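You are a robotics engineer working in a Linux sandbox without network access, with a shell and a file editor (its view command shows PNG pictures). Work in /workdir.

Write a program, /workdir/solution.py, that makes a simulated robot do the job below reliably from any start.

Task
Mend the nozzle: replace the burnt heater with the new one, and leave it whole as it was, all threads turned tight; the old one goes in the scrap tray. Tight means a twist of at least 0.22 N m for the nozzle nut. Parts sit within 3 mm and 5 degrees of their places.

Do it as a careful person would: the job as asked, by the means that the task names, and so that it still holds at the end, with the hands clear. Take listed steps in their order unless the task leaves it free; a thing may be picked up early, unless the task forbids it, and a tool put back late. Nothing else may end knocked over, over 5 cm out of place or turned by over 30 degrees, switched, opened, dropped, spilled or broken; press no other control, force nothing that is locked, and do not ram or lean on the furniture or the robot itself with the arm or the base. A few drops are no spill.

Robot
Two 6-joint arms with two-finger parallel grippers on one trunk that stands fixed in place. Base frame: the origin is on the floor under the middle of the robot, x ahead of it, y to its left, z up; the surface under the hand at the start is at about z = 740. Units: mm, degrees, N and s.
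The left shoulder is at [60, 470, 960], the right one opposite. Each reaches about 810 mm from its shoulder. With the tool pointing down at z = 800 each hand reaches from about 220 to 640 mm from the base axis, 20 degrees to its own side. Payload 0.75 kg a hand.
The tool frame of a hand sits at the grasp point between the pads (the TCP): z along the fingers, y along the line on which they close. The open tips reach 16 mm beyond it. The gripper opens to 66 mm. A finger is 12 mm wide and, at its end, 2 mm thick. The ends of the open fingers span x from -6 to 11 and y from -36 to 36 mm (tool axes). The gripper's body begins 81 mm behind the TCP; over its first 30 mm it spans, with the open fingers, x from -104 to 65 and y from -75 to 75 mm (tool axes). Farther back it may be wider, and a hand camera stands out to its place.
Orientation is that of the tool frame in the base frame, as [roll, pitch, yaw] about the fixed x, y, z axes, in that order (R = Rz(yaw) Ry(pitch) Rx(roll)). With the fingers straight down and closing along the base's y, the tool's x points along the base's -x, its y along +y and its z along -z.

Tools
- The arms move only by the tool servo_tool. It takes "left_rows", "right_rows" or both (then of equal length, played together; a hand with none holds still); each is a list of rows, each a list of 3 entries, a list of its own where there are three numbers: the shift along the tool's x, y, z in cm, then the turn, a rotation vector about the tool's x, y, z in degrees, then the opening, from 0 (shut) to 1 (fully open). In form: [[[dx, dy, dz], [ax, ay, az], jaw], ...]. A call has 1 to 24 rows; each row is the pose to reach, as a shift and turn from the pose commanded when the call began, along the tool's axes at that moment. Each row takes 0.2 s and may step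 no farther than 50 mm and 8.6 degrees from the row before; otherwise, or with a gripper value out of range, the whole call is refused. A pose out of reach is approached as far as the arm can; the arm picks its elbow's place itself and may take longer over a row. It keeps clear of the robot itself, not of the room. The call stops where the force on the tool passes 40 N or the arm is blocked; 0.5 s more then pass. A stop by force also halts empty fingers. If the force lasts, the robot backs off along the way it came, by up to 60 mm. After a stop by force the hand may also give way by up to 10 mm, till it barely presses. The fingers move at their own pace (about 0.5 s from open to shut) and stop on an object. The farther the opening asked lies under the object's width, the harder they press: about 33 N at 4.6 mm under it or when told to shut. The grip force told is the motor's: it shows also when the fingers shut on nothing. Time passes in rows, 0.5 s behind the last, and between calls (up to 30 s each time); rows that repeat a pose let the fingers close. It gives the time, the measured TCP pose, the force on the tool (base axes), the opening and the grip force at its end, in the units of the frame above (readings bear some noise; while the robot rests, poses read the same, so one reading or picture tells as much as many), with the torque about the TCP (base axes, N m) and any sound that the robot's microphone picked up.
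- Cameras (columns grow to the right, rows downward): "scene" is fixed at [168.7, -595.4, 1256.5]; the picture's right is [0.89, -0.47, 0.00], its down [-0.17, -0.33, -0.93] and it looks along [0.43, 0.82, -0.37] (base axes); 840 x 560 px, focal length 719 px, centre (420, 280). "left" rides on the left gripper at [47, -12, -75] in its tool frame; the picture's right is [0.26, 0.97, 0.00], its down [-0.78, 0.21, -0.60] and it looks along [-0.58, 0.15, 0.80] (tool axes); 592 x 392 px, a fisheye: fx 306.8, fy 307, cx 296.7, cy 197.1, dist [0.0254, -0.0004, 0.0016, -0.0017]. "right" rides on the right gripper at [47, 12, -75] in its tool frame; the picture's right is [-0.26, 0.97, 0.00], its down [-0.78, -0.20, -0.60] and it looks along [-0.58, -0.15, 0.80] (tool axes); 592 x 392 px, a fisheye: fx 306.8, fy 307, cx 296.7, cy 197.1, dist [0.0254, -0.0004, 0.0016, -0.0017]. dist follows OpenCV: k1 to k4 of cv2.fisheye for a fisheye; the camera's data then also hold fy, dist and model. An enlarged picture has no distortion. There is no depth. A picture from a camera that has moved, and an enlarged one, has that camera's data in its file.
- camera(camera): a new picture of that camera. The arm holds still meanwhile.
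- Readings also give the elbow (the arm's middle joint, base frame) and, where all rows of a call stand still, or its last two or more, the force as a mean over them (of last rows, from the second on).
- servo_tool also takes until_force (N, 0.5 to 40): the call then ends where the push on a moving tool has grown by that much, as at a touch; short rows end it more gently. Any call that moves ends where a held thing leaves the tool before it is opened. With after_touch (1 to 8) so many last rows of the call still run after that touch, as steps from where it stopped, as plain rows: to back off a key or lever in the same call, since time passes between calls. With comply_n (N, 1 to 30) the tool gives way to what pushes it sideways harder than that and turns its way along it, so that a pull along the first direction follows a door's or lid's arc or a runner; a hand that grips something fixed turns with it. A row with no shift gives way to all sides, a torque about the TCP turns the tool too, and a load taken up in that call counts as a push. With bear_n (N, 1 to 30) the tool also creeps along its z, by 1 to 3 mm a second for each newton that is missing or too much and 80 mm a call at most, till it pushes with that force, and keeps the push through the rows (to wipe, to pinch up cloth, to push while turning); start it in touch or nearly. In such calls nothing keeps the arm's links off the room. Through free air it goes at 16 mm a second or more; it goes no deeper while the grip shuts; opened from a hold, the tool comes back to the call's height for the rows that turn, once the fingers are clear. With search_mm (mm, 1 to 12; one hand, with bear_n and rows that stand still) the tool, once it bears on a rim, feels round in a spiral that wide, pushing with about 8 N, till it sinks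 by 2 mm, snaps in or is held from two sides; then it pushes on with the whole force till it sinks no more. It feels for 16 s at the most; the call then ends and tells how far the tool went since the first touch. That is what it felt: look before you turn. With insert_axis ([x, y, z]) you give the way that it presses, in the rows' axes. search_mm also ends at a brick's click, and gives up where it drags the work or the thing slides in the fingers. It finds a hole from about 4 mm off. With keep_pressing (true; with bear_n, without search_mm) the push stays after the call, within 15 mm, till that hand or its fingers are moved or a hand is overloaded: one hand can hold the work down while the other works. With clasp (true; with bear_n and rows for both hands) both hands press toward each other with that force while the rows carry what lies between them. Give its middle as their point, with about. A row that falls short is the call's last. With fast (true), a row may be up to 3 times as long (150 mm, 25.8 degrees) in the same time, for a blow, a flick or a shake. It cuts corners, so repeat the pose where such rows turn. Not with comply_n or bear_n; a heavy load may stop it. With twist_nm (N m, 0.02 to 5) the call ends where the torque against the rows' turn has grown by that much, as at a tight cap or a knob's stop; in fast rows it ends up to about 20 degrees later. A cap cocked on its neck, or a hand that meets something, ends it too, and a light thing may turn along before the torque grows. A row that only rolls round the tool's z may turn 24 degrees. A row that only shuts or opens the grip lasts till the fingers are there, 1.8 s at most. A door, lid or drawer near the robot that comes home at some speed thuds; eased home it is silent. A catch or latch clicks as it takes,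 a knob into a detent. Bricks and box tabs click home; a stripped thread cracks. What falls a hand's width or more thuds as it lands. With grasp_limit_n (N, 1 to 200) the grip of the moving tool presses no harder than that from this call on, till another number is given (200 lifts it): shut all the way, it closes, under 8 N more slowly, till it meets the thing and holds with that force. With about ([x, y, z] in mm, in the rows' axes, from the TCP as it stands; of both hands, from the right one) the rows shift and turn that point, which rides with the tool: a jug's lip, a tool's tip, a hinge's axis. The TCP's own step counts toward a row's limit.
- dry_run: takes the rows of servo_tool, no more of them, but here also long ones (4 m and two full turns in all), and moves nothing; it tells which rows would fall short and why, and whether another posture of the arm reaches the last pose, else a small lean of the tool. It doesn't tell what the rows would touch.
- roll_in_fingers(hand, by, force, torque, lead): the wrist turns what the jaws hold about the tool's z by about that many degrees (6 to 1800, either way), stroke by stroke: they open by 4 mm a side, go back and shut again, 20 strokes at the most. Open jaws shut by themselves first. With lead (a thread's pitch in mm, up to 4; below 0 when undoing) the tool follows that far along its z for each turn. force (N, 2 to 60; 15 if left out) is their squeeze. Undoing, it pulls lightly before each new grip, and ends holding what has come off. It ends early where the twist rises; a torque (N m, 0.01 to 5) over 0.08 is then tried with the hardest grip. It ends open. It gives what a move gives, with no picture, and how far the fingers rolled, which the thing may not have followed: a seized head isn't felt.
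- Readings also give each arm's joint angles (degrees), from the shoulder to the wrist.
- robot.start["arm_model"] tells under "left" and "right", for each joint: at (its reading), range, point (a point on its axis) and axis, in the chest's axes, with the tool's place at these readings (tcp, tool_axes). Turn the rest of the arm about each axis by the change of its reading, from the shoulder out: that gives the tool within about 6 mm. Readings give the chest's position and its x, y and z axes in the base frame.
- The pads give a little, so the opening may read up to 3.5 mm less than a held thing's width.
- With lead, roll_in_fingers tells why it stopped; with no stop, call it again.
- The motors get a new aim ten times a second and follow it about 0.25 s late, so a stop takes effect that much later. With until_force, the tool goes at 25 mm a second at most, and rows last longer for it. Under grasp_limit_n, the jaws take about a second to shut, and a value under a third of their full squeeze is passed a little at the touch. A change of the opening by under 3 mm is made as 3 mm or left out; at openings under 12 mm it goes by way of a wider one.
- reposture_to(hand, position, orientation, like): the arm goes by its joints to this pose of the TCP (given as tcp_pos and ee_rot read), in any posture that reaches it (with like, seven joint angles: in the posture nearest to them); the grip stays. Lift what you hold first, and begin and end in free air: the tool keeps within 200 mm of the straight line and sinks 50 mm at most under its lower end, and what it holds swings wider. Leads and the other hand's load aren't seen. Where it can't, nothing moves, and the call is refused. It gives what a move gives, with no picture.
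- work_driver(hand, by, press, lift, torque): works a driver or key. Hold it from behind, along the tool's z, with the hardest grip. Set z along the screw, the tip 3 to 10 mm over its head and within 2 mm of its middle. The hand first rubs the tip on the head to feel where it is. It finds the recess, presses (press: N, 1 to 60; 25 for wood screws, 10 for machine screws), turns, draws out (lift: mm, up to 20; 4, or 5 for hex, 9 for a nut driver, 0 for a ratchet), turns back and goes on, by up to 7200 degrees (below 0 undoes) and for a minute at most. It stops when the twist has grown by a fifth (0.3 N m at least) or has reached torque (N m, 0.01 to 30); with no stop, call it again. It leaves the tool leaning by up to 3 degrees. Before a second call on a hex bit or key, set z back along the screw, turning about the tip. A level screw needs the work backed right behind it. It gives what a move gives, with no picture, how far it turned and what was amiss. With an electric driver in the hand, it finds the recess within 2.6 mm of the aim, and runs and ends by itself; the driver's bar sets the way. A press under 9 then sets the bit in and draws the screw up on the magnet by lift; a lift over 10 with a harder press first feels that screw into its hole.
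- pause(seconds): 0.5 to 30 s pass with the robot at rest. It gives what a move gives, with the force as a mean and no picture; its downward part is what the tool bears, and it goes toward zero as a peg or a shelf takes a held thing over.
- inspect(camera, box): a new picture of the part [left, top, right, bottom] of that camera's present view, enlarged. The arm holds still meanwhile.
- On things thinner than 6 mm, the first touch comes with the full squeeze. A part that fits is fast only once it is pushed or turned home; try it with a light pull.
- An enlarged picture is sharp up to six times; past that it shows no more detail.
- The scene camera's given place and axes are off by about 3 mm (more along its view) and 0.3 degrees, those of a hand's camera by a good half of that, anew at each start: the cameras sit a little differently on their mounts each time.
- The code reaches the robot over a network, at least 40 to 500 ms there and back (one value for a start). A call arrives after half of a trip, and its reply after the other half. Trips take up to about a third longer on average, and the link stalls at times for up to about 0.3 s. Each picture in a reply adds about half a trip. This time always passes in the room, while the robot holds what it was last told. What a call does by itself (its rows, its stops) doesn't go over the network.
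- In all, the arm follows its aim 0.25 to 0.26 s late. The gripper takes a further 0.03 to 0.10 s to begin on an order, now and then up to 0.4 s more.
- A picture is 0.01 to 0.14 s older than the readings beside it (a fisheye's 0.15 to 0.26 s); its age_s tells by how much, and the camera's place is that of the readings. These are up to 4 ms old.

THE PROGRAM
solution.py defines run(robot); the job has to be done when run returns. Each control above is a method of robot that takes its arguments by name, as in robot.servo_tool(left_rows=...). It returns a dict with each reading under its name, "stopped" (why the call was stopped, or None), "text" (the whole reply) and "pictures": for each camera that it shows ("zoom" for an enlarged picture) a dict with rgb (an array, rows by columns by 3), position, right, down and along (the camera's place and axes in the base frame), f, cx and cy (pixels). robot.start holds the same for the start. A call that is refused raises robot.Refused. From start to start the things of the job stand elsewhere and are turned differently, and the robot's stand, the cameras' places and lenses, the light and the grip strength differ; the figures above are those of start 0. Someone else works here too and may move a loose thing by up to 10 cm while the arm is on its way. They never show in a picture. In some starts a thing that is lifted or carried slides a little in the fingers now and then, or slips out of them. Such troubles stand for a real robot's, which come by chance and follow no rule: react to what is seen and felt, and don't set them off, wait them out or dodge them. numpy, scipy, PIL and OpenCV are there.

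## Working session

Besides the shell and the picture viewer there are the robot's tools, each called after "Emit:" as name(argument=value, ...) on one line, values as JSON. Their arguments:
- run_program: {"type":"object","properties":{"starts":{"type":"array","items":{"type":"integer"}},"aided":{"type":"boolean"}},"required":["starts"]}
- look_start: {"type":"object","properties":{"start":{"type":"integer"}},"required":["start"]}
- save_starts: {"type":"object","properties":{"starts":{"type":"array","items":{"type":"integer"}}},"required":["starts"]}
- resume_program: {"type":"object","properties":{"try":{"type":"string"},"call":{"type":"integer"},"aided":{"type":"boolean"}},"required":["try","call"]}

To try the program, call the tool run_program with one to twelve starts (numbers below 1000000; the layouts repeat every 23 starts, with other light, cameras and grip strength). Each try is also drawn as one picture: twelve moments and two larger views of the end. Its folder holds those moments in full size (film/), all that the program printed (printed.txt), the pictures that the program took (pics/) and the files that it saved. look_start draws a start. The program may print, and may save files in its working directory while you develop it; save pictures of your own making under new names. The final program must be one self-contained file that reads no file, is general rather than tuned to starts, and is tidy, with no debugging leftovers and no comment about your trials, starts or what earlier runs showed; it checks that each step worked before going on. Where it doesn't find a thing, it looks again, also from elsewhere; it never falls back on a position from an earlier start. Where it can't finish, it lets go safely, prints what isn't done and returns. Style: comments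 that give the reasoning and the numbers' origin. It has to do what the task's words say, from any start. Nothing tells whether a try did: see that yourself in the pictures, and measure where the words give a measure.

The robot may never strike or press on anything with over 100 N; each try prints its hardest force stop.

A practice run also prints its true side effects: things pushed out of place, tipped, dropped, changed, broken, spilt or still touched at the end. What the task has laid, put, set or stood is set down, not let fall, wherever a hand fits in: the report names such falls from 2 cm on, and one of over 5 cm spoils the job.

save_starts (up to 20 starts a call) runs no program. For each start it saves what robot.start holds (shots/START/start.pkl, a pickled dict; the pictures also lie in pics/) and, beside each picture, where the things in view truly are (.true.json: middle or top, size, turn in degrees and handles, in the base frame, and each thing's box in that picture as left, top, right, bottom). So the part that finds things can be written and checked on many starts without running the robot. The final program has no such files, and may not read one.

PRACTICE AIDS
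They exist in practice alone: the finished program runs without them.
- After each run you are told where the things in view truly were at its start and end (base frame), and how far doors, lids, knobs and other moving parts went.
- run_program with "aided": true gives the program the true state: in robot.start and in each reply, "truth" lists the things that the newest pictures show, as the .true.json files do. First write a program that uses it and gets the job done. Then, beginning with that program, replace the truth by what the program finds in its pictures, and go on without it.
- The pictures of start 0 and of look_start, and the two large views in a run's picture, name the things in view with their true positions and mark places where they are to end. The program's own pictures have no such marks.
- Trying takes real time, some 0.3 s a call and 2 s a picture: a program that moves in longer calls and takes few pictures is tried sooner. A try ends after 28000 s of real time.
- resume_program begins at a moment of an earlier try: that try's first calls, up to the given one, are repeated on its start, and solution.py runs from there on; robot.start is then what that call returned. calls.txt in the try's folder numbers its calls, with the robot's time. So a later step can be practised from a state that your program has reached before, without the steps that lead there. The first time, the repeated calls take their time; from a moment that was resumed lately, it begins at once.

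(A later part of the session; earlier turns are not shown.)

View /workdir/runs/022_start169/film.png

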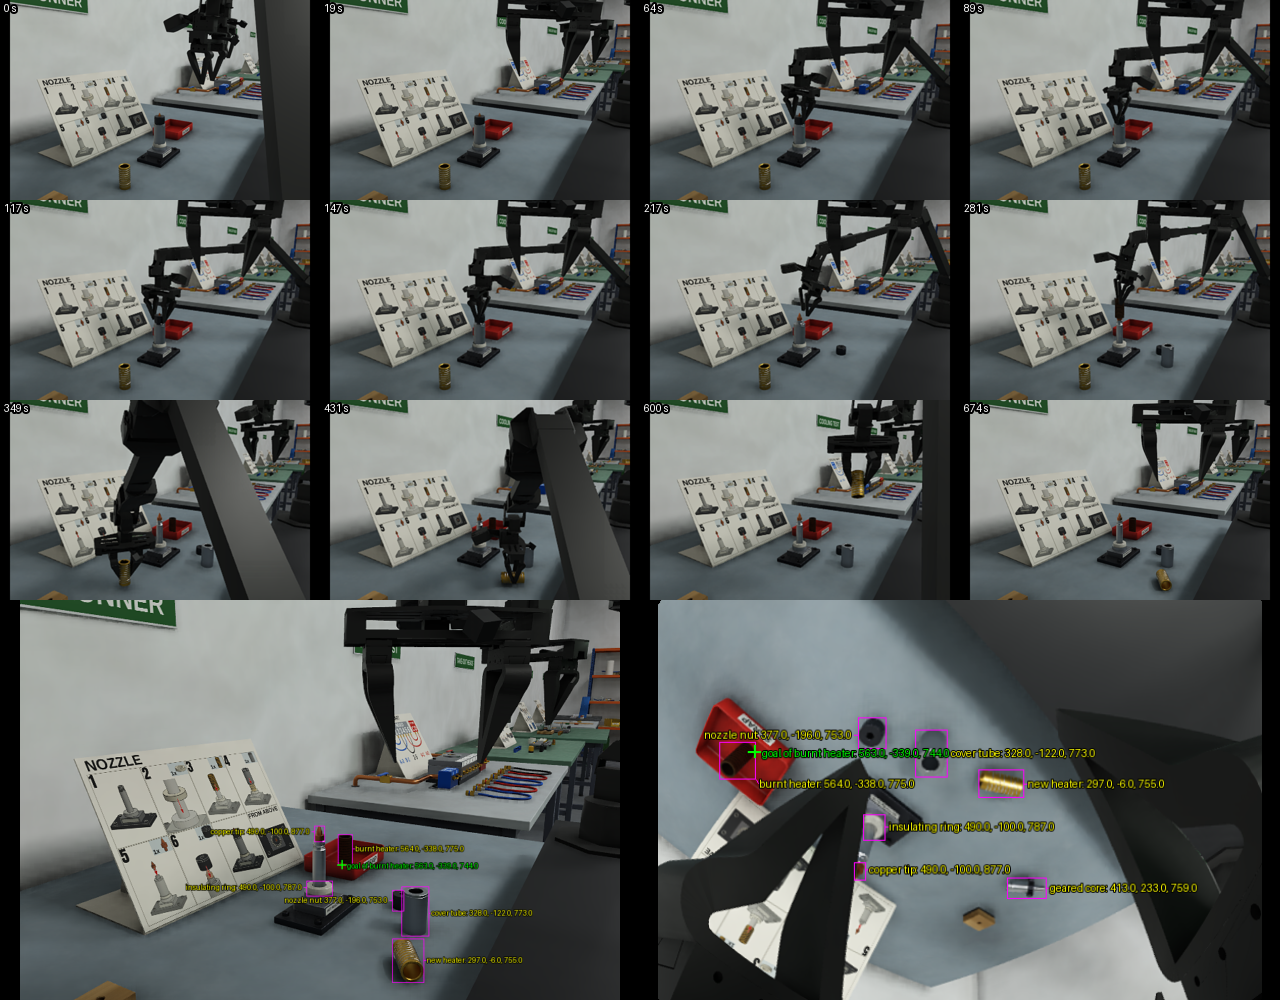

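```bash
cd /workdir; wc -l src/*.py; cat src/a_geometry.py
```

```text
  296 src/a_geometry.py
  324 src/b_vision.py
  279 src/c_arm.py
  319 src/d_job.py
  506 src/e_steps.py
 1724 total
"""Replace the burnt heater of the hot-runner nozzle.

The nozzle is a stack on a bolted post: ring, heater, cover tube, copper tip, nut.
The tip's collar (17 mm) is slimmer than the thread (20 mm) that heater and cover must
pass anyway, so the tip stays in its seat.  The order is: nut off, cover off, old heater
to the tray, new heater on, cover on, nut on and tight.

The arms are soft and read some millimetres and degrees wrong, while the fits leave about
1 mm.  So every part is measured by fitting its known outline to a picture, the bolted
base serves as the yardstick for the arm, and the joints' friction is offset in each move.

Units: mm, N, N m; angles in degrees unless a name says otherwise.
"""
import collections
import contextlib
import copy
import functools
import itertools

import cv2
import numpy as np
from scipy.spatial import KDTree
from scipy.spatial.transform import Rotation

TABLE = 740.0  # height of the work top, from the robot's description
MIDDLE = np.array([500, 0, TABLE])  # of what the arms can reach
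X, Y, Z = np.eye(3)


class Trouble(Exception):
    """A step did not work; the text says what was seen or felt."""


class Missing(Trouble):
    """No camera shows a thing from anywhere, so that trying again is of no use."""


@contextlib.contextmanager
def another_try():
    """Tell of a trouble and go on to the next round of the loop that this stands in."""
    try:
        yield
    except Missing:
        raise
    except Trouble as trouble:
        print(f"Trying again, since {trouble}.")
        note("TROUBLE", trouble)


# ---------------------------------------------------------------- poses

def turn(axis, degrees):
    """Rotation matrix about a unit axis."""
    return Rotation.from_rotvec(np.radians(degrees) * np.asarray(axis, float)).as_matrix()


def rotvec(matrix):
    """Rotation vector of a matrix, in degrees."""
    return Rotation.from_matrix(matrix).as_rotvec(degrees=True)


def swing(a, b):
    """The smallest rotation that takes unit vector a to unit vector b."""
    normal = np.cross(a, b)
    size = np.linalg.norm(normal)
    if size < 1e-9:
        return np.eye(3) if a @ b > 0 else turn(X, 180)
    return turn(normal / size, np.degrees(np.arctan2(size, a @ b)))


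def bearing(vector):
    """Direction of a vector seen from above."""
    return np.degrees(np.arctan2(vector[1], vector[0]))


def angle_between(a, b):
    return np.degrees(np.arccos(np.clip(a @ b, -1, 1)))


class Pose:
    """A rigid frame: origin p, axes in the columns of R."""

    def __init__(self, p, R=None):
        self.p = np.array(p, float)
        self.R = np.eye(3) if R is None else np.array(R, float)

    def __matmul__(self, other):
        return Pose(self(other.p), self.R @ other.R)

    def __call__(self, points):
        return np.asarray(points, float) @ self.R.T + self.p

    def inverse(self):
        return Pose(-self.R.T @ self.p, self.R.T)

    def shifted(self, step):
        return Pose(self.p + step, self.R)

    def turned(self, rotation, about):
        return Pose(about + rotation @ (self.p - about), rotation @ self.R)

    def towards(self, other, share):
        step = Rotation.from_rotvec(share * rotvec(other.R @ self.R.T), degrees=True)
        return Pose(self.p + share * (other.p - self.p), step.as_matrix() @ self.R)

    @property
    def axis(self):
        return self.R[:, 2]


# ---------------------------------------------------------------- shapes

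class Solid:
    """An upright cylinder (half = radius) or box (half = two half widths) on a shape's axis.

    trust weighs its edges in a fit; colour names the test that its surface should pass.
    """

    def __init__(self, half, low, high, trust=1.0, colour=None):
        self.round = np.isscalar(half)
        self.half = np.array([half, half] if self.round else half, float)
        self.low, self.high, self.trust, self.colour = low, high, trust, colour

    def hides(self, points, eye):
        """Which of the points have this solid between themselves and the eye."""
        skin = 0.15  # points on the solid's own surface must stay visible
        way = eye - points
        way = np.where(np.abs(way) < 1e-9, 1e-9, way)
        first = (np.r_[-self.half, self.low] + skin - points) / way
        last = (np.r_[self.half, self.high] - skin - points) / way
        enter = np.maximum(np.minimum(first, last).max(1), 0)
        leave = np.minimum(np.maximum(first, last).min(1), 1)
        if self.round:
            a = (way[:, :2] ** 2).sum(1)
            b = (points[:, :2] * way[:, :2]).sum(1)
            c = (points[:, :2] ** 2).sum(1) - (self.half[0] - skin) ** 2
            root = np.sqrt(np.maximum(b * b - a * c, 0))
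            enter, leave = np.maximum(enter, (-b - root) / a), np.minimum(leave, (root - b) / a)
        return enter < leave

    def distance(self, points):
        """Distance of points from the solid, negative inside."""
        if self.round:
            sides = [np.hypot(points[:, 0], points[:, 1]) - self.half[0]]
        else:
            sides = list((np.abs(points[:, :2]) - self.half).T)
        gaps = np.array(sides + [np.maximum(self.low - points[:, 2], points[:, 2] - self.high)])
        return np.linalg.norm(np.maximum(gaps, 0), axis=0) + np.minimum(gaps.max(0), 0)

    def hull(self, margin=0.0):
        """Points round the lower rim, then round the upper one, that span the solid."""
        rim = circle_points(1, 0, 0.4)[0][:, :2] if self.round else [(1, 1), (-1, 1), (-1, -1), (1, -1)]
        return np.array([[*(self.half + margin) * xy, z]
                         for z in (self.low - margin, self.high + margin) for xy in rim])

    def edges(self, eye, step):
        """Rims and side outlines as seen from the eye: a list of (points, tangents)."""
        if not self.round:
            c = self.hull()
            return [line_points(c[k + i], c[k + (i + 1) % 4], step) for k in (0, 4) for i in range(4)]
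        radius, away = self.half[0], np.hypot(eye[0], eye[1])
        found = [circle_points(radius, z, step) for z in (self.low, self.high)]
        if away > 1.02 * radius:
            for side in (1, -1):
                foot = radius * turn(Z, bearing(eye) + side * np.degrees(np.arccos(radius / away))) @ X
                found.append(line_points(foot + self.low * Z, foot + self.high * Z, step))
        return found

    def surface(self, eye):
        """Some points on the faces that are turned to the eye."""
        if self.round and abs(eye[2]) > 6 * (np.hypot(eye[0], eye[1]) - self.half[0]):  # seen end on
            return circle_points(self.half[0] - 1.5, self.high if eye[2] > 0 else self.low, 8)[0]
        if self.round:
            return np.array([self.half[0] * turn(Z, bearing(eye) + a) @ X + z * Z for a in (-45, 0, 45)
                             for z in np.linspace(self.low, self.high, 6)[1:-1]])
        return np.array([[i * self.half[0], j * self.half[1], self.high]
                         for i in (-0.8, 0, 0.8) for j in (-0.8, -0.4, 0, 0.4, 0.8)])


def line_points(a, b, step):
    length = np.linalg.norm(b - a)
    count = max(1, int(length / step))
    return a + np.outer((np.arange(count) + 0.5) / count, b - a), np.tile((b - a) / length, (count, 1))


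def circle_points(radius, z, step):
    a = np.linspace(0, 2 * np.pi, max(12, int(2 * np.pi * radius / step)), endpoint=False)
    return (np.c_[radius * np.cos(a), radius * np.sin(a), np.full(len(a), z)],
            np.c_[-np.sin(a), np.cos(a), np.zeros(len(a))])


class Shape:
    """Solids on one axis, origin at the foot; rims are further circular edges as (radius, z).

    mouth is the radius of the opening in the top, through which rims in the bore can be seen.
    """

    def __init__(self, name, solids, rims=(), mouth=0.0):
        self.name, self.solids, self.rims, self.mouth = name, solids, rims, mouth
        self.radius = max(s.half.max() for s in solids)
        self.height = max([s.high for s in solids] + [z for _, z in rims])
        self.round = all(s.round for s in solids)

    def hides(self, points, eye):
        return np.any([s.hides(points, eye) for s in self.solids], axis=0)

    def outline(self, eye, step):
        """Visible edge points with their tangents and weights; all in the shape's frame."""
        pieces = [(p, t, s.trust) for s in self.solids for p, t in s.edges(eye, step)]
        pieces += [(*circle_points(radius, z, step), 1.0) for radius, z in self.rims]
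        points = np.concatenate([p for p, _, _ in pieces])
        tangents = np.concatenate([t for _, t, _ in pieces])
        weights = np.concatenate([np.full(len(p), w) for p, _, w in pieces])
        seen = ~self.hides(points, eye)
        if eye[2] > self.height:
            at_top = points + (eye - points) * (self.height - points[:, 2:]) / (eye[2] - points[:, 2:])
            seen |= np.hypot(at_top[:, 0], at_top[:, 1]) < self.mouth
        return points[seen], tangents[seen], weights[seen]

    def swatches(self, eye):
        """(colour, visible surface points) for each solid with a telling colour."""
        patches = [(s.colour, s.surface(eye)) for s in self.solids if s.colour]
        return [(colour, points[~self.hides(points, eye)]) for colour, points in patches]


class Tray(Shape):
    """Its long straight edges let a fit slide, so it is also asked that the red ends at each wall."""

    def swatches(self, eye):
        box, outside = self.solids[0], []
        for out, along in ((X, Y), (-X, Y), (Y, X), (-Y, X)):
            wall = box.half @ np.abs(out[:2])
            height = box.low if eye @ out > wall else box.high  # where the sight line passes clear of the wall
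            outside.append(("not red", (wall + 10) * out + np.outer(range(-40, 41, 20), along) + height * Z))
        return super().swatches(eye) + outside


# Sizes are those at which the edges show in enlarged pictures, chamfers and windings included.
HEATER_RIMS = [(12.3, 62), (11.3, 61), (12.3, 0)]
NEW_HEATER = Shape("new heater", [Solid(15.15, 0.5, 62, colour="brass")], HEATER_RIMS, 12.3)
OLD_HEATER = Shape("burnt heater", [Solid(15.15, 0.5, 62, colour="dark")], HEATER_RIMS, 12.3)
COVER = Shape("cover tube", [Solid(19.1, 0.3, 67, colour="steel")], [(11.2, 67), (19.1, 63.7), (16.1, 0), (17.1, 0)])
NUT = Shape("nozzle nut", [Solid(17.05, 0.3, 24.85, colour="dark")], [(5.8, 25), (17.1, 22), (10.25, 0), (11.5, 0)])
HEATERS = (NEW_HEATER, OLD_HEATER)  # both ends of a heater are alike
TRAY = Tray("scrap tray", [Solid((60, 80), 0, 35, colour="red")])
TRAY_FLOOR = 4.0

# Heights on the nozzle, above the table.
RING_TOP, POST_TOP, THREAD_TOP, COLLAR_TOP, TIP_TOP = 52.0, 117.0, 131.5, 140.0, 155.0
NUT_SEAT = RING_TOP + COVER.height
PITCH, THREAD_TURNS = 1.5, 4.0
NUT_FREE = NUT_SEAT + PITCH * THREAD_TURNS
# Plate, block, neck, ring, post, thread and the tip's collar and cone.  The ring has some play
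# and the thread shows many edges, so they count for less in a fit.
BASE = [Solid((44.65, 69.7), 0.5, 11.5, colour="dark"), Solid((29.5, 33.9), 11.5, 29.5, 0.5), Solid(25, 29.5, 42, 0.5),
        Solid(22.1, 42, RING_TOP, 0.3), Solid(11, RING_TOP, POST_TOP - 1.5),
        Solid(9.8, POST_TOP - 1.5, THREAD_TOP, 0.3), Solid(8.5, THREAD_TOP, COLLAR_TOP - 0.3),
        Solid(5, COLLAR_TOP - 0.3, 144, 0.2), Solid(2.5, 144, TIP_TOP - 2, 0.0)]


def nozzle_shape(stack):
    """The nozzle with the given parts on it; stack maps each part to the height of its foot."""
    parts = [Solid(s.radius, z, z + s.height, 1.0 if s is NUT else 0.2, s.solids[0].colour)
             for s, z in stack.items()]
    return Shape("nozzle", BASE + parts)


class Body:
    """A shape at a pose in the room."""

    def __init__(self, shape, pose):
        self.shape, self.pose = shape, pose

    @property
    def middle(self):
        return self.pose(Z * self.shape.height / 2)

    def shifted(self, step):
        return Body(self.shape, self.pose.shifted(step))

    def turned(self, rotation):
        return Body(self.shape, self.pose.turned(rotation, self.middle))

    def flipped(self):
        return self.turned(turn(self.pose.R @ X, 180))

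    def distance(self, points):
        local = self.pose.inverse()(points)
        return np.min([s.distance(local) for s in self.shape.solids], axis=0)

    def hulls(self, margin=0.0):
        return [self.pose(s.hull(margin)) for s in self.shape.solids]

    def points(self):
        return np.concatenate(self.hulls())
```

```bash
cd /workdir; cat src/b_vision.py
```

```text
# ---------------------------------------------------------------- pictures

class Camera:
    """Place and lens of the camera that took a picture."""

    def __init__(self, picture):
        u, _, vt = np.linalg.svd(np.array([picture[k] for k in ("right", "down", "along")], float).T)
        self.pose = Pose(picture["position"], u @ vt)
        self.size = np.array(np.shape(picture["rgb"])[1::-1])
        self.focal = np.array([picture["f"], picture.get("fy", picture["f"])], float)
        self.centre = np.array([picture["cx"], picture["cy"]], float) - 0.5
        self.fisheye = picture.get("dist") if picture.get("model") == "fisheye" else None

    def moved(self, motion):
        other = copy.copy(self)
        other.pose = motion @ self.pose
        return other

    def project(self, points):
        local = (np.asarray(points, float) - self.pose.p) @ self.pose.R
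        flat, depth = local[..., :2], local[..., 2:]
        if self.fisheye is None:
            return self.centre + self.focal * flat / np.maximum(depth, 1.0)
        off = np.maximum(np.linalg.norm(flat, axis=-1, keepdims=True), 1e-9)
        theta = np.minimum(np.arctan2(off, depth), 1.5)
        bent = theta * (1 + sum(k * theta ** (2 * i + 2) for i, k in enumerate(self.fisheye)))
        return self.centre + self.focal * flat * bent / off

    def directions(self, points, tangents):
        """Unit vectors in the picture along edges that run through these points."""
        along = self.project(points + 0.1 * tangents) - self.project(points)
        return along / (np.linalg.norm(along, axis=-1, keepdims=True) + 1e-12)

    def scale(self, point):
        """Pixels for one millimetre at this point."""
        return self.focal[0] / np.linalg.norm(point - self.pose.p)

    def box(self, points, margin):
        """The part of the frame that holds these points and `margin` mm around them."""
        pixels, margin = self.project(points), margin * self.scale(points.mean(0))
        low = np.clip(pixels.min(0) - margin, 0, self.size - 40)
        high = np.clip(pixels.max(0) + margin, low + 40, self.size)
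        return [int(v) for v in (*low, *high)]


class View(Camera):
    """A picture with its camera."""

    def __init__(self, picture):
        super().__init__(picture)
        self.rgb = np.ascontiguousarray(np.asarray(picture["rgb"])[..., :3])
        # Logarithms make an edge equally strong in bright and dim light.
        self.log = cv2.GaussianBlur(np.log(self.rgb.astype(np.float32) + 20), (0, 0), 0.8)
        self.blind = np.zeros(self.rgb.shape[:2], np.uint8)
        self.cache = {}

    def masked(self, hulls):
        """The same view, blind wherever one of these convex clouds of points stands."""
        other = copy.copy(self)
        other.blind = self.blind.copy()
        for points in hulls:
            points = points[(points - self.pose.p) @ self.pose.axis > 5]
            if len(points) > 2:
                pixels = np.clip(self.project(points), -20000, 20000).astype(np.int32)
                cv2.fillConvexPoly(other.blind, cv2.convexHull(pixels), 1)
        return other

    def pick(self, image, pixels, shrink=1):
        """Values of an image at pixels; the image may be smaller than the picture."""
        at = ((pixels + 0.5) / shrink).astype(int)
        return image[np.clip(at[..., 1], 0, image.shape[0] - 1), np.clip(at[..., 0], 0, image.shape[1] - 1)]

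    def frames(self, pixels):
        return ((pixels > 2) & (pixels < self.size - 3)).all(-1)

    def shows(self, pixels):
        return self.frames(pixels) & (self.pick(self.blind, pixels) == 0)

    def edge_maps(self, shrink):
        """Edge strength (0 to 1) for eight edge directions, in a shrunk copy of the picture."""
        if shrink not in self.cache:
            small = cv2.resize(self.log, None, fx=1 / shrink, fy=1 / shrink, interpolation=cv2.INTER_AREA)
            gx, gy = cv2.Sobel(small, cv2.CV_32F, 1, 0) / 8, cv2.Sobel(small, cv2.CV_32F, 0, 1) / 8
            maps = []
            for a in np.arange(8) * np.pi / 8:
                across = np.linalg.norm(gy * np.cos(a) - gx * np.sin(a), axis=2)
                along = np.linalg.norm(gx * np.cos(a) + gy * np.sin(a), axis=2)
                edge = np.maximum(across - along - 0.005, 0)
                maps.append(cv2.GaussianBlur(edge / (edge + 0.04), (0, 0), 0.6))
            self.cache[shrink] = np.array(maps)
        return self.cache[shrink]

    def table_colour(self):
        """The grey-blue in which this picture shows the work top in front of the robot."""
        pixels = self.project(np.array([450, 0, TABLE]) + grid(240, 2, X, 3 * Y))
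        colours = self.pick(self.rgb, pixels[self.shows(pixels)]).astype(float)
        colours = colours[(colours.min(1) > 55) & (colours[:, 0] < 1.12 * colours[:, 2])]
        return np.median(colours, axis=0) if len(colours) > 50 else np.array([115, 127, 135])

    def colour_map(self, colour):
        """Where the picture has the named colour.  Dividing by the table's colour takes out light and cast."""
        if colour not in self.cache:
            smooth = cv2.GaussianBlur(self.rgb.astype(np.float32), (0, 0), 1.0)
            r, g, b = ((smooth + 4) / (self.table_colour() + 4)).transpose(2, 0, 1)
            light = (r + g + b) / 3
            # The tray shows 3.5 to 5 times as much red as green, and steel that mirrors it about half of that.
            red = (r > 2.6 * g) & (r > 2.6 * b)
            tests = {"red": red,
                     "not red": ~red,
                     "brass": (r > 1.35 * b) & (g > 1.15 * b) & (g > 0.6 * r) & (b < 1.1),
                     "dark": (light < 0.6) & (r < 2.6 * g),
                     "steel": (light > 0.3) & ((r < 1.4 * b) | (r < 2.6 * g) & (g < 1.15 * b)),
                     "table": (light > 0.55) & (light < 1.35) & (r < 1.2 * b) & (r > 0.8 * b)}
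            self.cache[colour] = tests[colour].astype(np.float32)
        return self.cache[colour]

    def cluttered(self, pixels):
        """Which pixels show an edge or another colour than the table's."""
        edge = self.pick(self.edge_maps(2).max(0), pixels, 2) > 0.35
        return edge | (self.pick(self.colour_map("table"), pixels) == 0)

    def is_bare(self, spot, radius):
        offsets = grid(radius, 3)
        pixels = self.project(spot + offsets[np.linalg.norm(offsets, axis=1) < radius])
        return self.shows(pixels).all() and not self.cluttered(pixels).any()

    def table_round(self, body):
        """The share of a body's surroundings that has the colour of the table or the tray."""
        ring = self.masked(body.hulls(20)).blind > self.masked(body.hulls(6)).blind
        return (self.colour_map("table") + self.colour_map("red"))[ring].sum() / max(ring.sum(), 1)

    def patches(self, shape):
        """Up to ten places on the table that stand out from their surroundings by a shape's size and colour."""
        step = 4
        places = MIDDLE + shape.height / 2 * Z + grid(700, step)
        pixels, side = self.project(places), round(np.sqrt(len(places)))
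        hits = self.shows(pixels) * self.cluttered(pixels) * self.pick(self.colour_map(shape.solids[0].colour), pixels)
        hits = hits.reshape(side, side)
        middle, round_about = (cv2.GaussianBlur(hits, (0, 0), k * shape.radius / step) for k in (1, 4))
        reachable = (places[:, 0] > 170) & (places[:, 0] < 760)
        sharp = np.linalg.norm(places - self.pose.p, axis=1) < 2.2 * self.focal[0]  # a pixel spans under 2.2 mm
        score, found = (middle - round_about).ravel() * reachable * sharp, []
        while len(found) < 10 and score.max() > 0.12:
            found.append(places[score.argmax()])
            score[np.linalg.norm(places - found[-1], axis=1) < 3.5 * shape.radius] = 0
        return found

    def profiles(self, pixels, across, reach):
        """Edge strength on a line across each outline point, from -reach to reach pixels."""
        along = np.c_[-across[:, 1], across[:, 0]]
        strips = (pixels[:, None, None] + np.arange(-reach - 1, reach + 2)[:, None, None] * across[:, None, None]
                  + np.array([-2, 0, 2])[:, None] * along[:, None, None])
        flat = strips.reshape(len(pixels), -1, 2).astype(np.float32)
        values = cv2.remap(self.log, flat[..., 0], flat[..., 1], cv2.INTER_LINEAR,
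                           borderMode=cv2.BORDER_REPLICATE).reshape(strips.shape[:3] + (3,)).mean(2)
        return np.linalg.norm(values[:, 2:] - values[:, :-2], axis=2) / 2


def rate_colour(view, body, offsets):
    """For each offset of a body, how far its surface has the right colours (1: fully)."""
    rating = np.ones(len(offsets))
    for colour, patch in body.shape.swatches(body.pose.inverse()(view.pose.p)):
        pixels = view.project(body.pose(patch) + offsets[:, None])
        seen = view.shows(pixels)
        hits = (view.pick(view.colour_map(colour), pixels) * seen).sum(1)
        # Glare and shade spoil some points, so six in ten earn full marks.
        rating *= 0.25 + 0.75 * np.minimum((hits + 0.5) / (0.6 * seen.sum(1) + 0.6), 1)
    return rating


def rate_edges(view, body, offsets, spacing):
    """For each offset of a body, how far edges lie within about `spacing` mm of its outline."""
    points, tangents, weights = body.shape.outline(body.pose.inverse()(view.pose.p), max(2.5, body.shape.radius / 12))
    points, weights = body.pose(points), np.sqrt(weights)
    along = view.directions(points, tangents @ body.pose.R.T)
    direction = np.round(np.arctan2(along[:, 1], along[:, 0]) / np.pi * 8).astype(int) % 8
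    shrink = int(np.clip(round(0.55 * spacing * view.scale(body.middle)), 1, 12))
    pixels = view.project(points + offsets[:, None])
    seen, strength = view.shows(pixels) * weights, np.zeros(pixels.shape[:2])
    for k, edges in enumerate(view.edge_maps(shrink)):
        strength[:, direction == k] = view.pick(edges, pixels[:, direction == k], shrink)
    # A body of which less than half shows can't earn full marks.
    return (strength * seen).sum(1) / np.maximum(seen.sum(1), 0.5 * weights.sum())


def grid(reach, spacing, first=X, second=Y):
    """Offsets on a square grid in the plane of two directions."""
    steps = spacing * np.arange(-np.ceil(reach / spacing), np.ceil(reach / spacing) + 1)
    return (steps[:, None, None] * first + steps[:, None] * second).reshape(-1, 3)


def shortlist(view, bodies, offsets, spacing, keep):
    """Try each body at all offsets; the best placings of the best few, and as many runners-up.

    At this coarse scale a shadow's edge or a streak of light can outdo the true outline.
    """
    winners, runners_up = [], []
    for body in bodies:
        colour = rate_colour(view, body, offsets)
        if colour.max() > 0.3:
            likely = colour >= min(0.6, colour.max())
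            rating = colour[likely] * rate_edges(view, body, offsets[likely], spacing)
            best = np.argsort(-rating)[:150]
            places = offsets[likely][best]
            beaten = np.tril(np.linalg.norm(places[:, None] - places, axis=2) < 1.5 * spacing, -1).any(1)
            peaks = [(rating[best[k]], body.shifted(places[k])) for k in np.flatnonzero(~beaten)[:4]]
            winners += peaks[:1]
            runners_up += peaks[1:]
    return [body for found in (winners, runners_up) for _, body in sorted(found, key=lambda peak: -peak[0])[:keep]]


def sweep(view, bodies, reach, spacing, keep=4):
    """Slide bodies up to `reach` mm over the table; the best placings.

    The area is cut into tiles so small that one outline serves for a whole tile.
    """
    middle = bodies[0].middle
    tile = min(max(0.12 * np.linalg.norm(middle - view.pose.p), 8 * spacing), 2 * reach)
    tiles = [step for step in grid(reach - tile / 2, tile)
             if view.frames(view.project(middle + step + grid(tile / 2, tile / 4))).any()]
    return shortlist(view, [body.shifted(step) for step in tiles for body in bodies],
                     grid(tile / 2, spacing), spacing, keep)


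def slopes(view, points, across, pivot):
    """Pixels by which points move across their edges for a shift (mm) and a turn (radians) about the pivot."""
    pixels = view.project(points)
    shift = np.stack([((view.project(points + 0.01 * e) - pixels) * across).sum(1) / 0.01 for e in (X, Y, Z)], 1)
    return np.c_[shift, np.cross(points - pivot, shift)]


def nudged(body, step):
    return body.turned(Rotation.from_rotvec(step[3:]).as_matrix()).shifted(step[:3])


def holding(body, stiffness):
    """What holds a pose in a fit.  No edge tells a round part's spin, so that is locked."""
    spin = np.r_[0, 0, 0, body.pose.axis] * body.shape.round
    return np.diag(stiffness) + 1e8 * np.outer(spin, spin)


def visible_outline(view, body):
    """The outline that shows: its points, their unit normals in the picture, weights, and shares of the whole.

    Rims that are seen edge on crowd together in the picture; their shares are less by as much.
    """
    pose, scale = body.pose, view.scale(body.middle)
    points, tangents, weights = body.shape.outline(pose.inverse()(view.pose.p), max(0.8, 3 / scale))
    pixels = view.project(pose(points))
    seen = view.shows(pixels) & (weights > 0)
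    shares = weights / KDTree(pixels).query_ball_point(pixels, max(1.5 * scale, 4), return_length=True)
    along = view.directions(pose(points[seen]), tangents[seen] @ pose.R.T)
    return points[seen], np.c_[along[:, 1], -along[:, 0]], weights[seen], shares[seen] / shares.sum()


def refine(view, start, slack, stiffness, needed):
    """Fit a body that is within `slack` mm of its place to the picture's edges.

    stiffness holds the pose where the edges don't settle it.  Returns the fitted body and its
    support: the share of its outline that lies on edges, less for wrong colours, and less if not
    the needed share of it is in view, since a bit of outline would fit any edge.
    """
    body, scale = start, view.scale(start.middle)
    for blur in np.geomspace(max(slack * scale, 2.0), max(0.22 * scale, 1.0), 5 if slack > 1 else 3):
        points, across, weights, shares = visible_outline(view, body)
        if len(points) < 15:
            return start, 0.0
        pixels, reach = view.project(body.pose(points)), int(3 * blur) + 2
        profile = view.profiles(pixels, across, reach)
        a, b, c = profile[:, :-2], profile[:, 1:-1], profile[:, 2:]
        peak = (b > a) & (b >= c) & (b > 0.012)
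        where = np.arange(1 - reach, reach) + np.where(peak, (a - c) / np.minimum(a - 2 * b + c, -1e-9) / 2, 0)
        strength = np.where(peak, b / (b + 0.04), 0)
        for _ in range(6):
            world = body.pose(points)
            gaps = where - ((view.project(world) - pixels) * across).sum(1)[:, None]
            pull = strength * np.exp(-0.5 * (gaps / blur) ** 2)
            gap, match = gaps[np.arange(len(gaps)), pull.argmax(1)], pull.max(1)
            slope, weight = slopes(view, world, across, body.middle), match * weights / blur ** 2
            drift = np.r_[body.middle - start.middle, np.radians(rotvec(body.pose.R @ start.pose.R.T))]
            normal = slope.T @ (slope * weight[:, None]) + holding(body, stiffness)
            body = nudged(body, np.linalg.solve(normal, slope.T @ (weight * gap) - stiffness * drift))
    support = np.average(match, weights=shares) * min(1.0, shares.sum() / needed) ** 2
    return body, support * rate_colour(view, body, np.zeros((1, 3)))[0]


def rate_rims(view, body):
    """Support for a part's openings and groove alone, by which its two ends differ."""
    solids = [Solid(body.shape.radius, solid.low, solid.high, 0.0) for solid in body.shape.solids]
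    rims = Body(Shape("rims", solids, body.shape.rims), body.pose)
    return refine(view, rims, 0.6, np.repeat([30, 1e5], 3), 0.01)[1]


def hops(view, body, stiffness):
    """Poses some way off in the least certain directions, each with the millimetres by which its outline has moved."""
    points, across, weights, _ = visible_outline(view, body)
    lever = np.repeat([1, body.shape.height / 2], 3)  # makes turns comparable with shifts
    slope = slopes(view, body.pose(points), across, body.middle) / max(0.45 * view.scale(body.middle), 1.5)
    normal = slope.T @ (slope * weights[:, None]) / weights.sum() + holding(body, stiffness)
    values, vectors = np.linalg.eigh(normal / np.outer(lever, lever))
    steps = (vectors / np.sqrt(values)).T[:6 - body.shape.round] / lever
    return [(nudged(body, size * step), 0.45 * abs(size)) for step in steps for size in (0.6, -0.6, 2, -2, 5, -5)]


def best_fit(view, guesses, slack, leeway, needed=0.3):
    """Refine several guesses; the winner and its support.

    leeway is (mm, degrees) that the pose may be off, each one number or three for the room's axes.
    Windings, grooves and chamfers give edges side by side, so the winner hops to get off a wrong one.
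    """
    stiffness = 1 / np.r_[np.broadcast_to(leeway[0], 3), np.radians(np.broadcast_to(leeway[1], 3))] ** 2
    best, support, starts = None, 0.0, [(guess, slack) for guess in guesses]
    for _ in range(5):
        body, rating = max((refine(view, *start, stiffness, needed) for start in starts),
                           key=lambda fit: fit[1], default=(None, 0.0))
        if rating < support + 0.01:
            break
        best, support = body, rating
        if support < 0.2:  # nothing like it
            break
        starts = [(hop, max(0.6, 0.66 * moved)) for hop, moved in hops(view, best, stiffness)]
    return best, support
```

```bash
cd /workdir; cat src/c_arm.py
```

```text
# ---------------------------------------------------------------- arm

UPPER, FORE, HAND = 305.8, 300.0, 200.0  # link lengths from the arm model; HAND is wrist to TCP
REACH = 588.0  # shoulder to wrist; the robot stops following a little beyond this
# Joint ranges (waist, shoulder, elbow, forearm roll, wrist pitch, wrist roll) with some margin;
# the wrist pitch also keeps clear of the stretched wrist and of the hand meeting the forearm.
RANGE = np.array([[-120, -45, 20, -100, 15, -165], [120, 79, 150, 100, 106, 165]])
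# Command minus reading for a joint that is falling (first row) or rising: friction and weight.
# They hold with the wrist 420 mm out; the shoulder's 2.2 degrees between the two are 20 mm at the hand.
LAG = np.array([[-0.09, -2.45, -0.78, -0.08, -0.15, -0.1], [0.14, -0.2, 0.05, 0.08, 0.22, 0.1]])
STILL = np.array([0.02, 0.07, 0.04, 0.05, 0.05, 0.2])  # joint steps too small to be worth making
DOWN = np.diag([-1.0, 1.0, -1.0])  # fingers down, camera on the -x side
FULL_OPENING = 66.0


def hand_turn(heading, tilt):
    """Fingers down, then leaning by `tilt` toward the compass heading; the camera is behind them."""
    return turn(Z, heading) @ DOWN @ turn(Y, -tilt)


def finger_hulls(opening):
    """Both fingers in the tool frame, as wedges traced from the hand camera's pictures."""
    sections = ((17, -3, 9, 4), (-45, -12, 28, 26), (-62, -14, 34, 32))  # z, x from, x to, thickness
    return [np.array([(x, side * (opening / 2 + y), z) for z, low, high, thick in sections
                      for x in (low, high) for y in (0, thick)], float) for side in (1, -1)]


# The gripper's body as the description gives it, the camera, and the way up to the wrist.
HAND_HULL = np.array([(x, y, z) for x in np.linspace(-104, 65, 8) for y in np.linspace(-75, 75, 7) for z in (-81, -111)]
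                     + [(47 + x, y, -70) for x in (-20, 20) for y in (-32, 0, 32)]
                     + [(x, y, z) for x in (-55, 0, 55) for y in (-45, 0, 45) for z in (-140, -170, -200, -230)], float)


def eased(count):
    """Shares of a way for `count` rows, starting and ending gently."""
    return (1 - np.cos(np.pi * np.arange(1, count + 1) / count)) / 2


def row_count(a, b, pace):
    """Rows for an eased move whose fastest row goes `pace` mm or a sixth as many degrees."""
    return max(1, int(np.ceil(1.57 * max(np.linalg.norm(b.p - a.p), 6 * np.linalg.norm(rotvec(b.R @ a.R.T))) / pace)))


class Arm:
    """One arm with its gripper and camera.

    reading is the pose that the motors report, pose the true one as last calibrated, and
    command the pose last asked for, from which the robot counts the rows of a call.  The robot
    doesn't tell its command, so that is only an estimate while the arm is not in_step.
    """

    def __init__(self, robot, side):
        self.robot, self.side = robot, side
        self.shoulder = np.add(robot.start["chest position"], robot.start["arm_model"][side]["point"][1])
        self.error = Pose(np.zeros(3))  # true against read pose, in axes that turn with the waist
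        self.calibrated = False
        self.jaw, self.held = 1.0, None
        self.barred = []  # poses on the way to which the arm was stopped
        self.note(robot.start)
        self.command, self.in_step = self.neutral(), False
        self.lens = Camera(robot.start["pictures"][side]).moved(self.reading.inverse())

    def note(self, reply):
        rotation = Rotation.from_euler("xyz", reply[self.side + "_ee_rot"], degrees=True)
        self.reading = Pose(reply[self.side + "_tcp_pos"], rotation.as_matrix())
        self.opening = reply[self.side + "_opening"]
        self.twist = self.reading.axis @ reply[self.side + "_torque"]
        self.posture = list(reply[self.side + "_joint angles"])

    # Geometry

    def joints(self, pose):
        wrist = pose.p - HAND * pose.axis - self.shoulder
        bend = np.arccos(np.clip((wrist @ wrist - UPPER ** 2 - FORE ** 2) / (2 * UPPER * FORE), -1, 1))
        lean = (np.arctan2(np.hypot(wrist[0], wrist[1]), wrist[2])
                - np.arctan2(FORE * np.sin(bend), UPPER + FORE * np.cos(bend)))
        m = (turn(Z, bearing(wrist)) @ turn(Y, np.degrees(lean + bend))).T @ pose.R
        return np.r_[bearing(wrist), np.degrees([lean, bend, np.arctan2(m[1, 2], m[0, 2]), np.arccos(m[2, 2]),
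                                                 np.arctan2(m[2, 1], -m[2, 0])])]

    def pose_at(self, joints):
        pose = Pose(self.shoulder)
        for angle, axis, length in zip(joints, (Z, Y, Y, Z, Y, Z), (0, UPPER, FORE, 0, HAND, 0)):
            pose = pose @ Pose(np.zeros(3), turn(axis, angle)) @ Pose(length * Z)
        return pose

    def heading(self, point):
        return bearing(point - self.shoulder)

    def as_true(self, pose):
        waist = turn(Z, self.heading(pose.p))
        return Pose(pose.p + waist @ self.error.p, waist @ self.error.R @ waist.T @ pose.R)

    def as_read(self, pose):
        waist = turn(Z, self.heading(pose.p - turn(Z, self.heading(pose.p)) @ self.error.p))
        return Pose(pose.p - waist @ self.error.p, waist @ self.error.R.T @ waist.T @ pose.R)

    @property
    def pose(self):
        return self.as_true(self.reading)

    def correct(self, motion):
        """Take it that the hand truly is where this motion brings its supposed pose."""
        true, waist = motion @ self.pose, turn(Z, self.heading(self.reading.p))
        self.error = Pose(waist.T @ (true.p - self.reading.p), waist.T @ true.R @ self.reading.R.T @ waist)
        self.calibrated = True

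    def stretch(self, pose):
        return np.linalg.norm(pose.p - HAND * pose.axis - self.shoulder)

    def reaches(self, pose, spare):
        """Whether the arm gets to a pose with so many millimetres, and a fifth as many degrees, to spare."""
        read = self.as_read(pose)
        joints = self.joints(read)
        return min(REACH - self.stretch(read), *5 * (joints - RANGE[0]), *5 * (RANGE[1] - joints)) > spare

    def shuns(self, pose):
        return any(np.linalg.norm(pose.p - other.p) < 90 and np.linalg.norm(rotvec(pose.R @ other.R.T)) < 8
                   for other in self.barred)

    def aim(self, pose):
        """Joint angles for a true pose, short of their stops; beyond its reach the hand leans outward."""
        read = self.as_read(pose)
        across = turn(Z, self.heading(read.p)) @ -Y
        for _ in range(200):
            if self.stretch(read) < REACH:
                return np.clip(self.joints(read), RANGE[0] - 8, RANGE[1] + 8)
            read = read.turned(turn(across, 0.2), read.p)
        raise Trouble("a pose is out of reach")

    def fingers(self):
        return [self.pose(hull) for hull in finger_hulls(self.opening)]

    def load(self):
        """The held part where it is in the room."""
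        return Body(self.held.shape, self.pose @ self.held.pose)

    def holds(self):
        """Whether the opening fits the held part.  The pads give, so it reads about 1 mm under the width."""
        return self.held is not None and abs(self.opening - (2 * self.held.shape.radius - 1)) < 2.5

    # Motion

    def call(self, rows, end, **options):
        """Play rows that end at the command `end`; returns why they were stopped, if they were."""
        try:
            reply = self.robot.servo_tool(**{self.side + "_rows": rows}, **options)
        except self.robot.Refused as refusal:
            raise Trouble(f"the {self.side} arm refused a move: {refusal}") from refusal
        self.note(reply)
        self.command = end
        fell_short = [line for line in reply["text"].splitlines() if "out of reach" in line]
        stopped = reply["stopped"] or " ".join(fell_short) or None
        if stopped:  # the robot has put its command back to about where the hand got
            self.command, self.in_step = self.neutral(), False
        return stopped

    def get_in_step(self):
        """Ask outright for the pose that the hand is at, so that the robot's command is known again."""
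        pose = self.neutral()
        angles = Rotation.from_matrix(pose.R).as_euler("xyz", degrees=True)
        with contextlib.suppress(self.robot.Refused):  # too near to things; the estimate must do till later
            reply = self.robot.reposture_to(hand=self.side, position=pose.p.tolist(), orientation=angles.tolist(),
                                            like=self.posture)
            self.note(reply)
            self.command, self.in_step = pose, not reply["stopped"]

    def send(self, commands):
        steps = [self.command]
        for pose in commands:  # no row may go over 50 mm or 8.6 degrees
            last, count = steps[-1], row_count(steps[-1], pose, 75)
            steps += [last.towards(pose, (k + 1) / count) for k in range(count)]
        for first in range(1, len(steps), 24):
            part = steps[first:first + 24]
            shifts = [self.command.inverse() @ pose for pose in part]
            stopped = self.call([[(s.p / 10).tolist(), rotvec(s.R).tolist(), self.jaw] for s in shifts], part[-1])
            if stopped:
                if "held thing" not in stopped:
                    self.barred.append(self.as_true(commands[-1]))
                raise Trouble(f"the {self.side} arm did not get there ({stopped})")

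    def lags(self, joints):
        """The farther out the wrist is, the more the shoulder has to lift and the more the arm sags."""
        out = np.sin(np.radians([joints[1], joints[1] + joints[2]])) @ [UPPER, FORE]
        lag = LAG.copy()
        lag[0, 1] += np.interp(out, [300, 420, 590], [0.85, 0, -0.25])
        lag[1, 1] += np.interp(out, [300, 420, 590], [0.15, 0, -0.25])
        lag[1, 2] += np.interp(out, [480, 590], [0, -0.25])
        return lag

    def neutral(self):
        """The command in the middle of the friction, at which the hand stays and pushes on nothing."""
        at = self.joints(self.reading)
        return self.pose_at(at + self.lags(at).mean(0))

    def follow(self, aims):
        """Run through joint angles, each joint led by the lag that belongs to its direction."""
        at = self.joints(self.reading)
        lag, commands = self.joints(self.command) - at, []
        for aim in aims:
            moving = np.abs(aim - at) > STILL
            lag = np.where(moving, np.where(aim > at, *self.lags(aim)[::-1]), lag)
            if not commands:  # take up the friction first, so that all joints start together
                commands.append(at + lag)
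            at = np.where(moving, aim, at)
            commands.append(at + lag)
        self.send([self.pose_at(joints) for joints in commands + commands[-1:]])

    def line(self, start, goal, pace):
        return [self.aim(start.towards(goal, share)) for share in eased(row_count(start, goal, pace))]

    def move(self, *goals, pace=18.0):
        """Go through true poses in straight lines."""
        self.follow([aim for a, b in zip((self.pose, *goals), goals) for aim in self.line(a, b, pace)])

    def settle(self, goal, within):
        """Come down on a pose till the hand is within so many millimetres of it sideways.

        Most of a miss is chance, so the hand mainly tries again; only what the tries have
        in common is offset, soonest in height.  The waist alone can be nudged reliably.
        """
        waist, misses, trim = turn(Z, self.heading(goal.p)), [], np.zeros(3)
        for _ in range(7):
            miss = waist.T @ (goal.p - self.pose.p)
            if abs(miss[2]) < 2 and np.hypot(miss[0], miss[1]) < within:
                return
            if abs(miss[2]) < 2 and abs(miss[0]) < 0.8 * within:
                self.move(self.pose.shifted(miss[1] * waist @ Y))
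                continue
            aim = goal.shifted(waist @ trim)
            self.move(*([aim] if miss[2] < -8 else [aim.shifted(10 * Z), aim]), pace=8)
            misses.append(waist.T @ (aim.p - self.pose.p))
            trim = np.sum(misses, axis=0) / (len(misses) + np.array([2, 2, 0.5]))

    def press(self, goal, depth):
        """Lower the hand to `depth` mm under a pose; how far above that pose it was held up.

        The soft arm pushes with about 0.8 N for each millimetre that it falls short.
        """
        self.move(goal.shifted(-depth * Z), pace=6)
        return self.pose.p[2] - goal.p[2]

    def relax(self):
        self.send([self.neutral()])

    def set_jaw(self, opening, **options):
        self.jaw = min(1.0, opening / FULL_OPENING)
        self.call([[[0, 0, 0], [0, 0, 0], self.jaw]] * 2, self.command, **options)

    def roll(self, degrees, advance=0.0, pace=23.5, **options):
        """Turn the wrist alone, clockwise as seen from behind, and advance along the fingers.

        Returns why it was stopped, if it was.
        """
        count = int(np.ceil(abs(degrees) / pace))
        for first in range(0, count, 24):
            shares = np.arange(1, min(24, count - first) + 1) / count
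            rows = [[[0, 0, advance / 10 * share], [0, 0, degrees * share], self.jaw] for share in shares]
            end = self.command @ Pose(advance * shares[-1] * Z, turn(Z, degrees * shares[-1]))
            stopped = self.call(rows, end, **options)
            if stopped:  # at a twist, the robot puts back only the roll of its command
                self.command = self.pose_at([*self.joints(end)[:5], self.joints(self.reading)[5]])
                return stopped
        return None

    # Pictures

    def view(self, points=None, margin=0.0):
        """A picture by the hand's camera, enlarged to these points if any, with the fingers masked."""
        if points is None:
            picture = self.robot.camera(camera=self.side)["pictures"][self.side]
        else:
            box = self.lens.moved(self.pose).box(points, margin)
            picture = self.robot.inspect(camera=self.side, box=box)["pictures"]["zoom"]
        view = View(picture)
        self.reading = view.pose @ self.lens.pose.inverse()  # the joints may have crept since the last reply
        return view.moved(self.pose @ self.reading.inverse()).masked(self.fingers())
```

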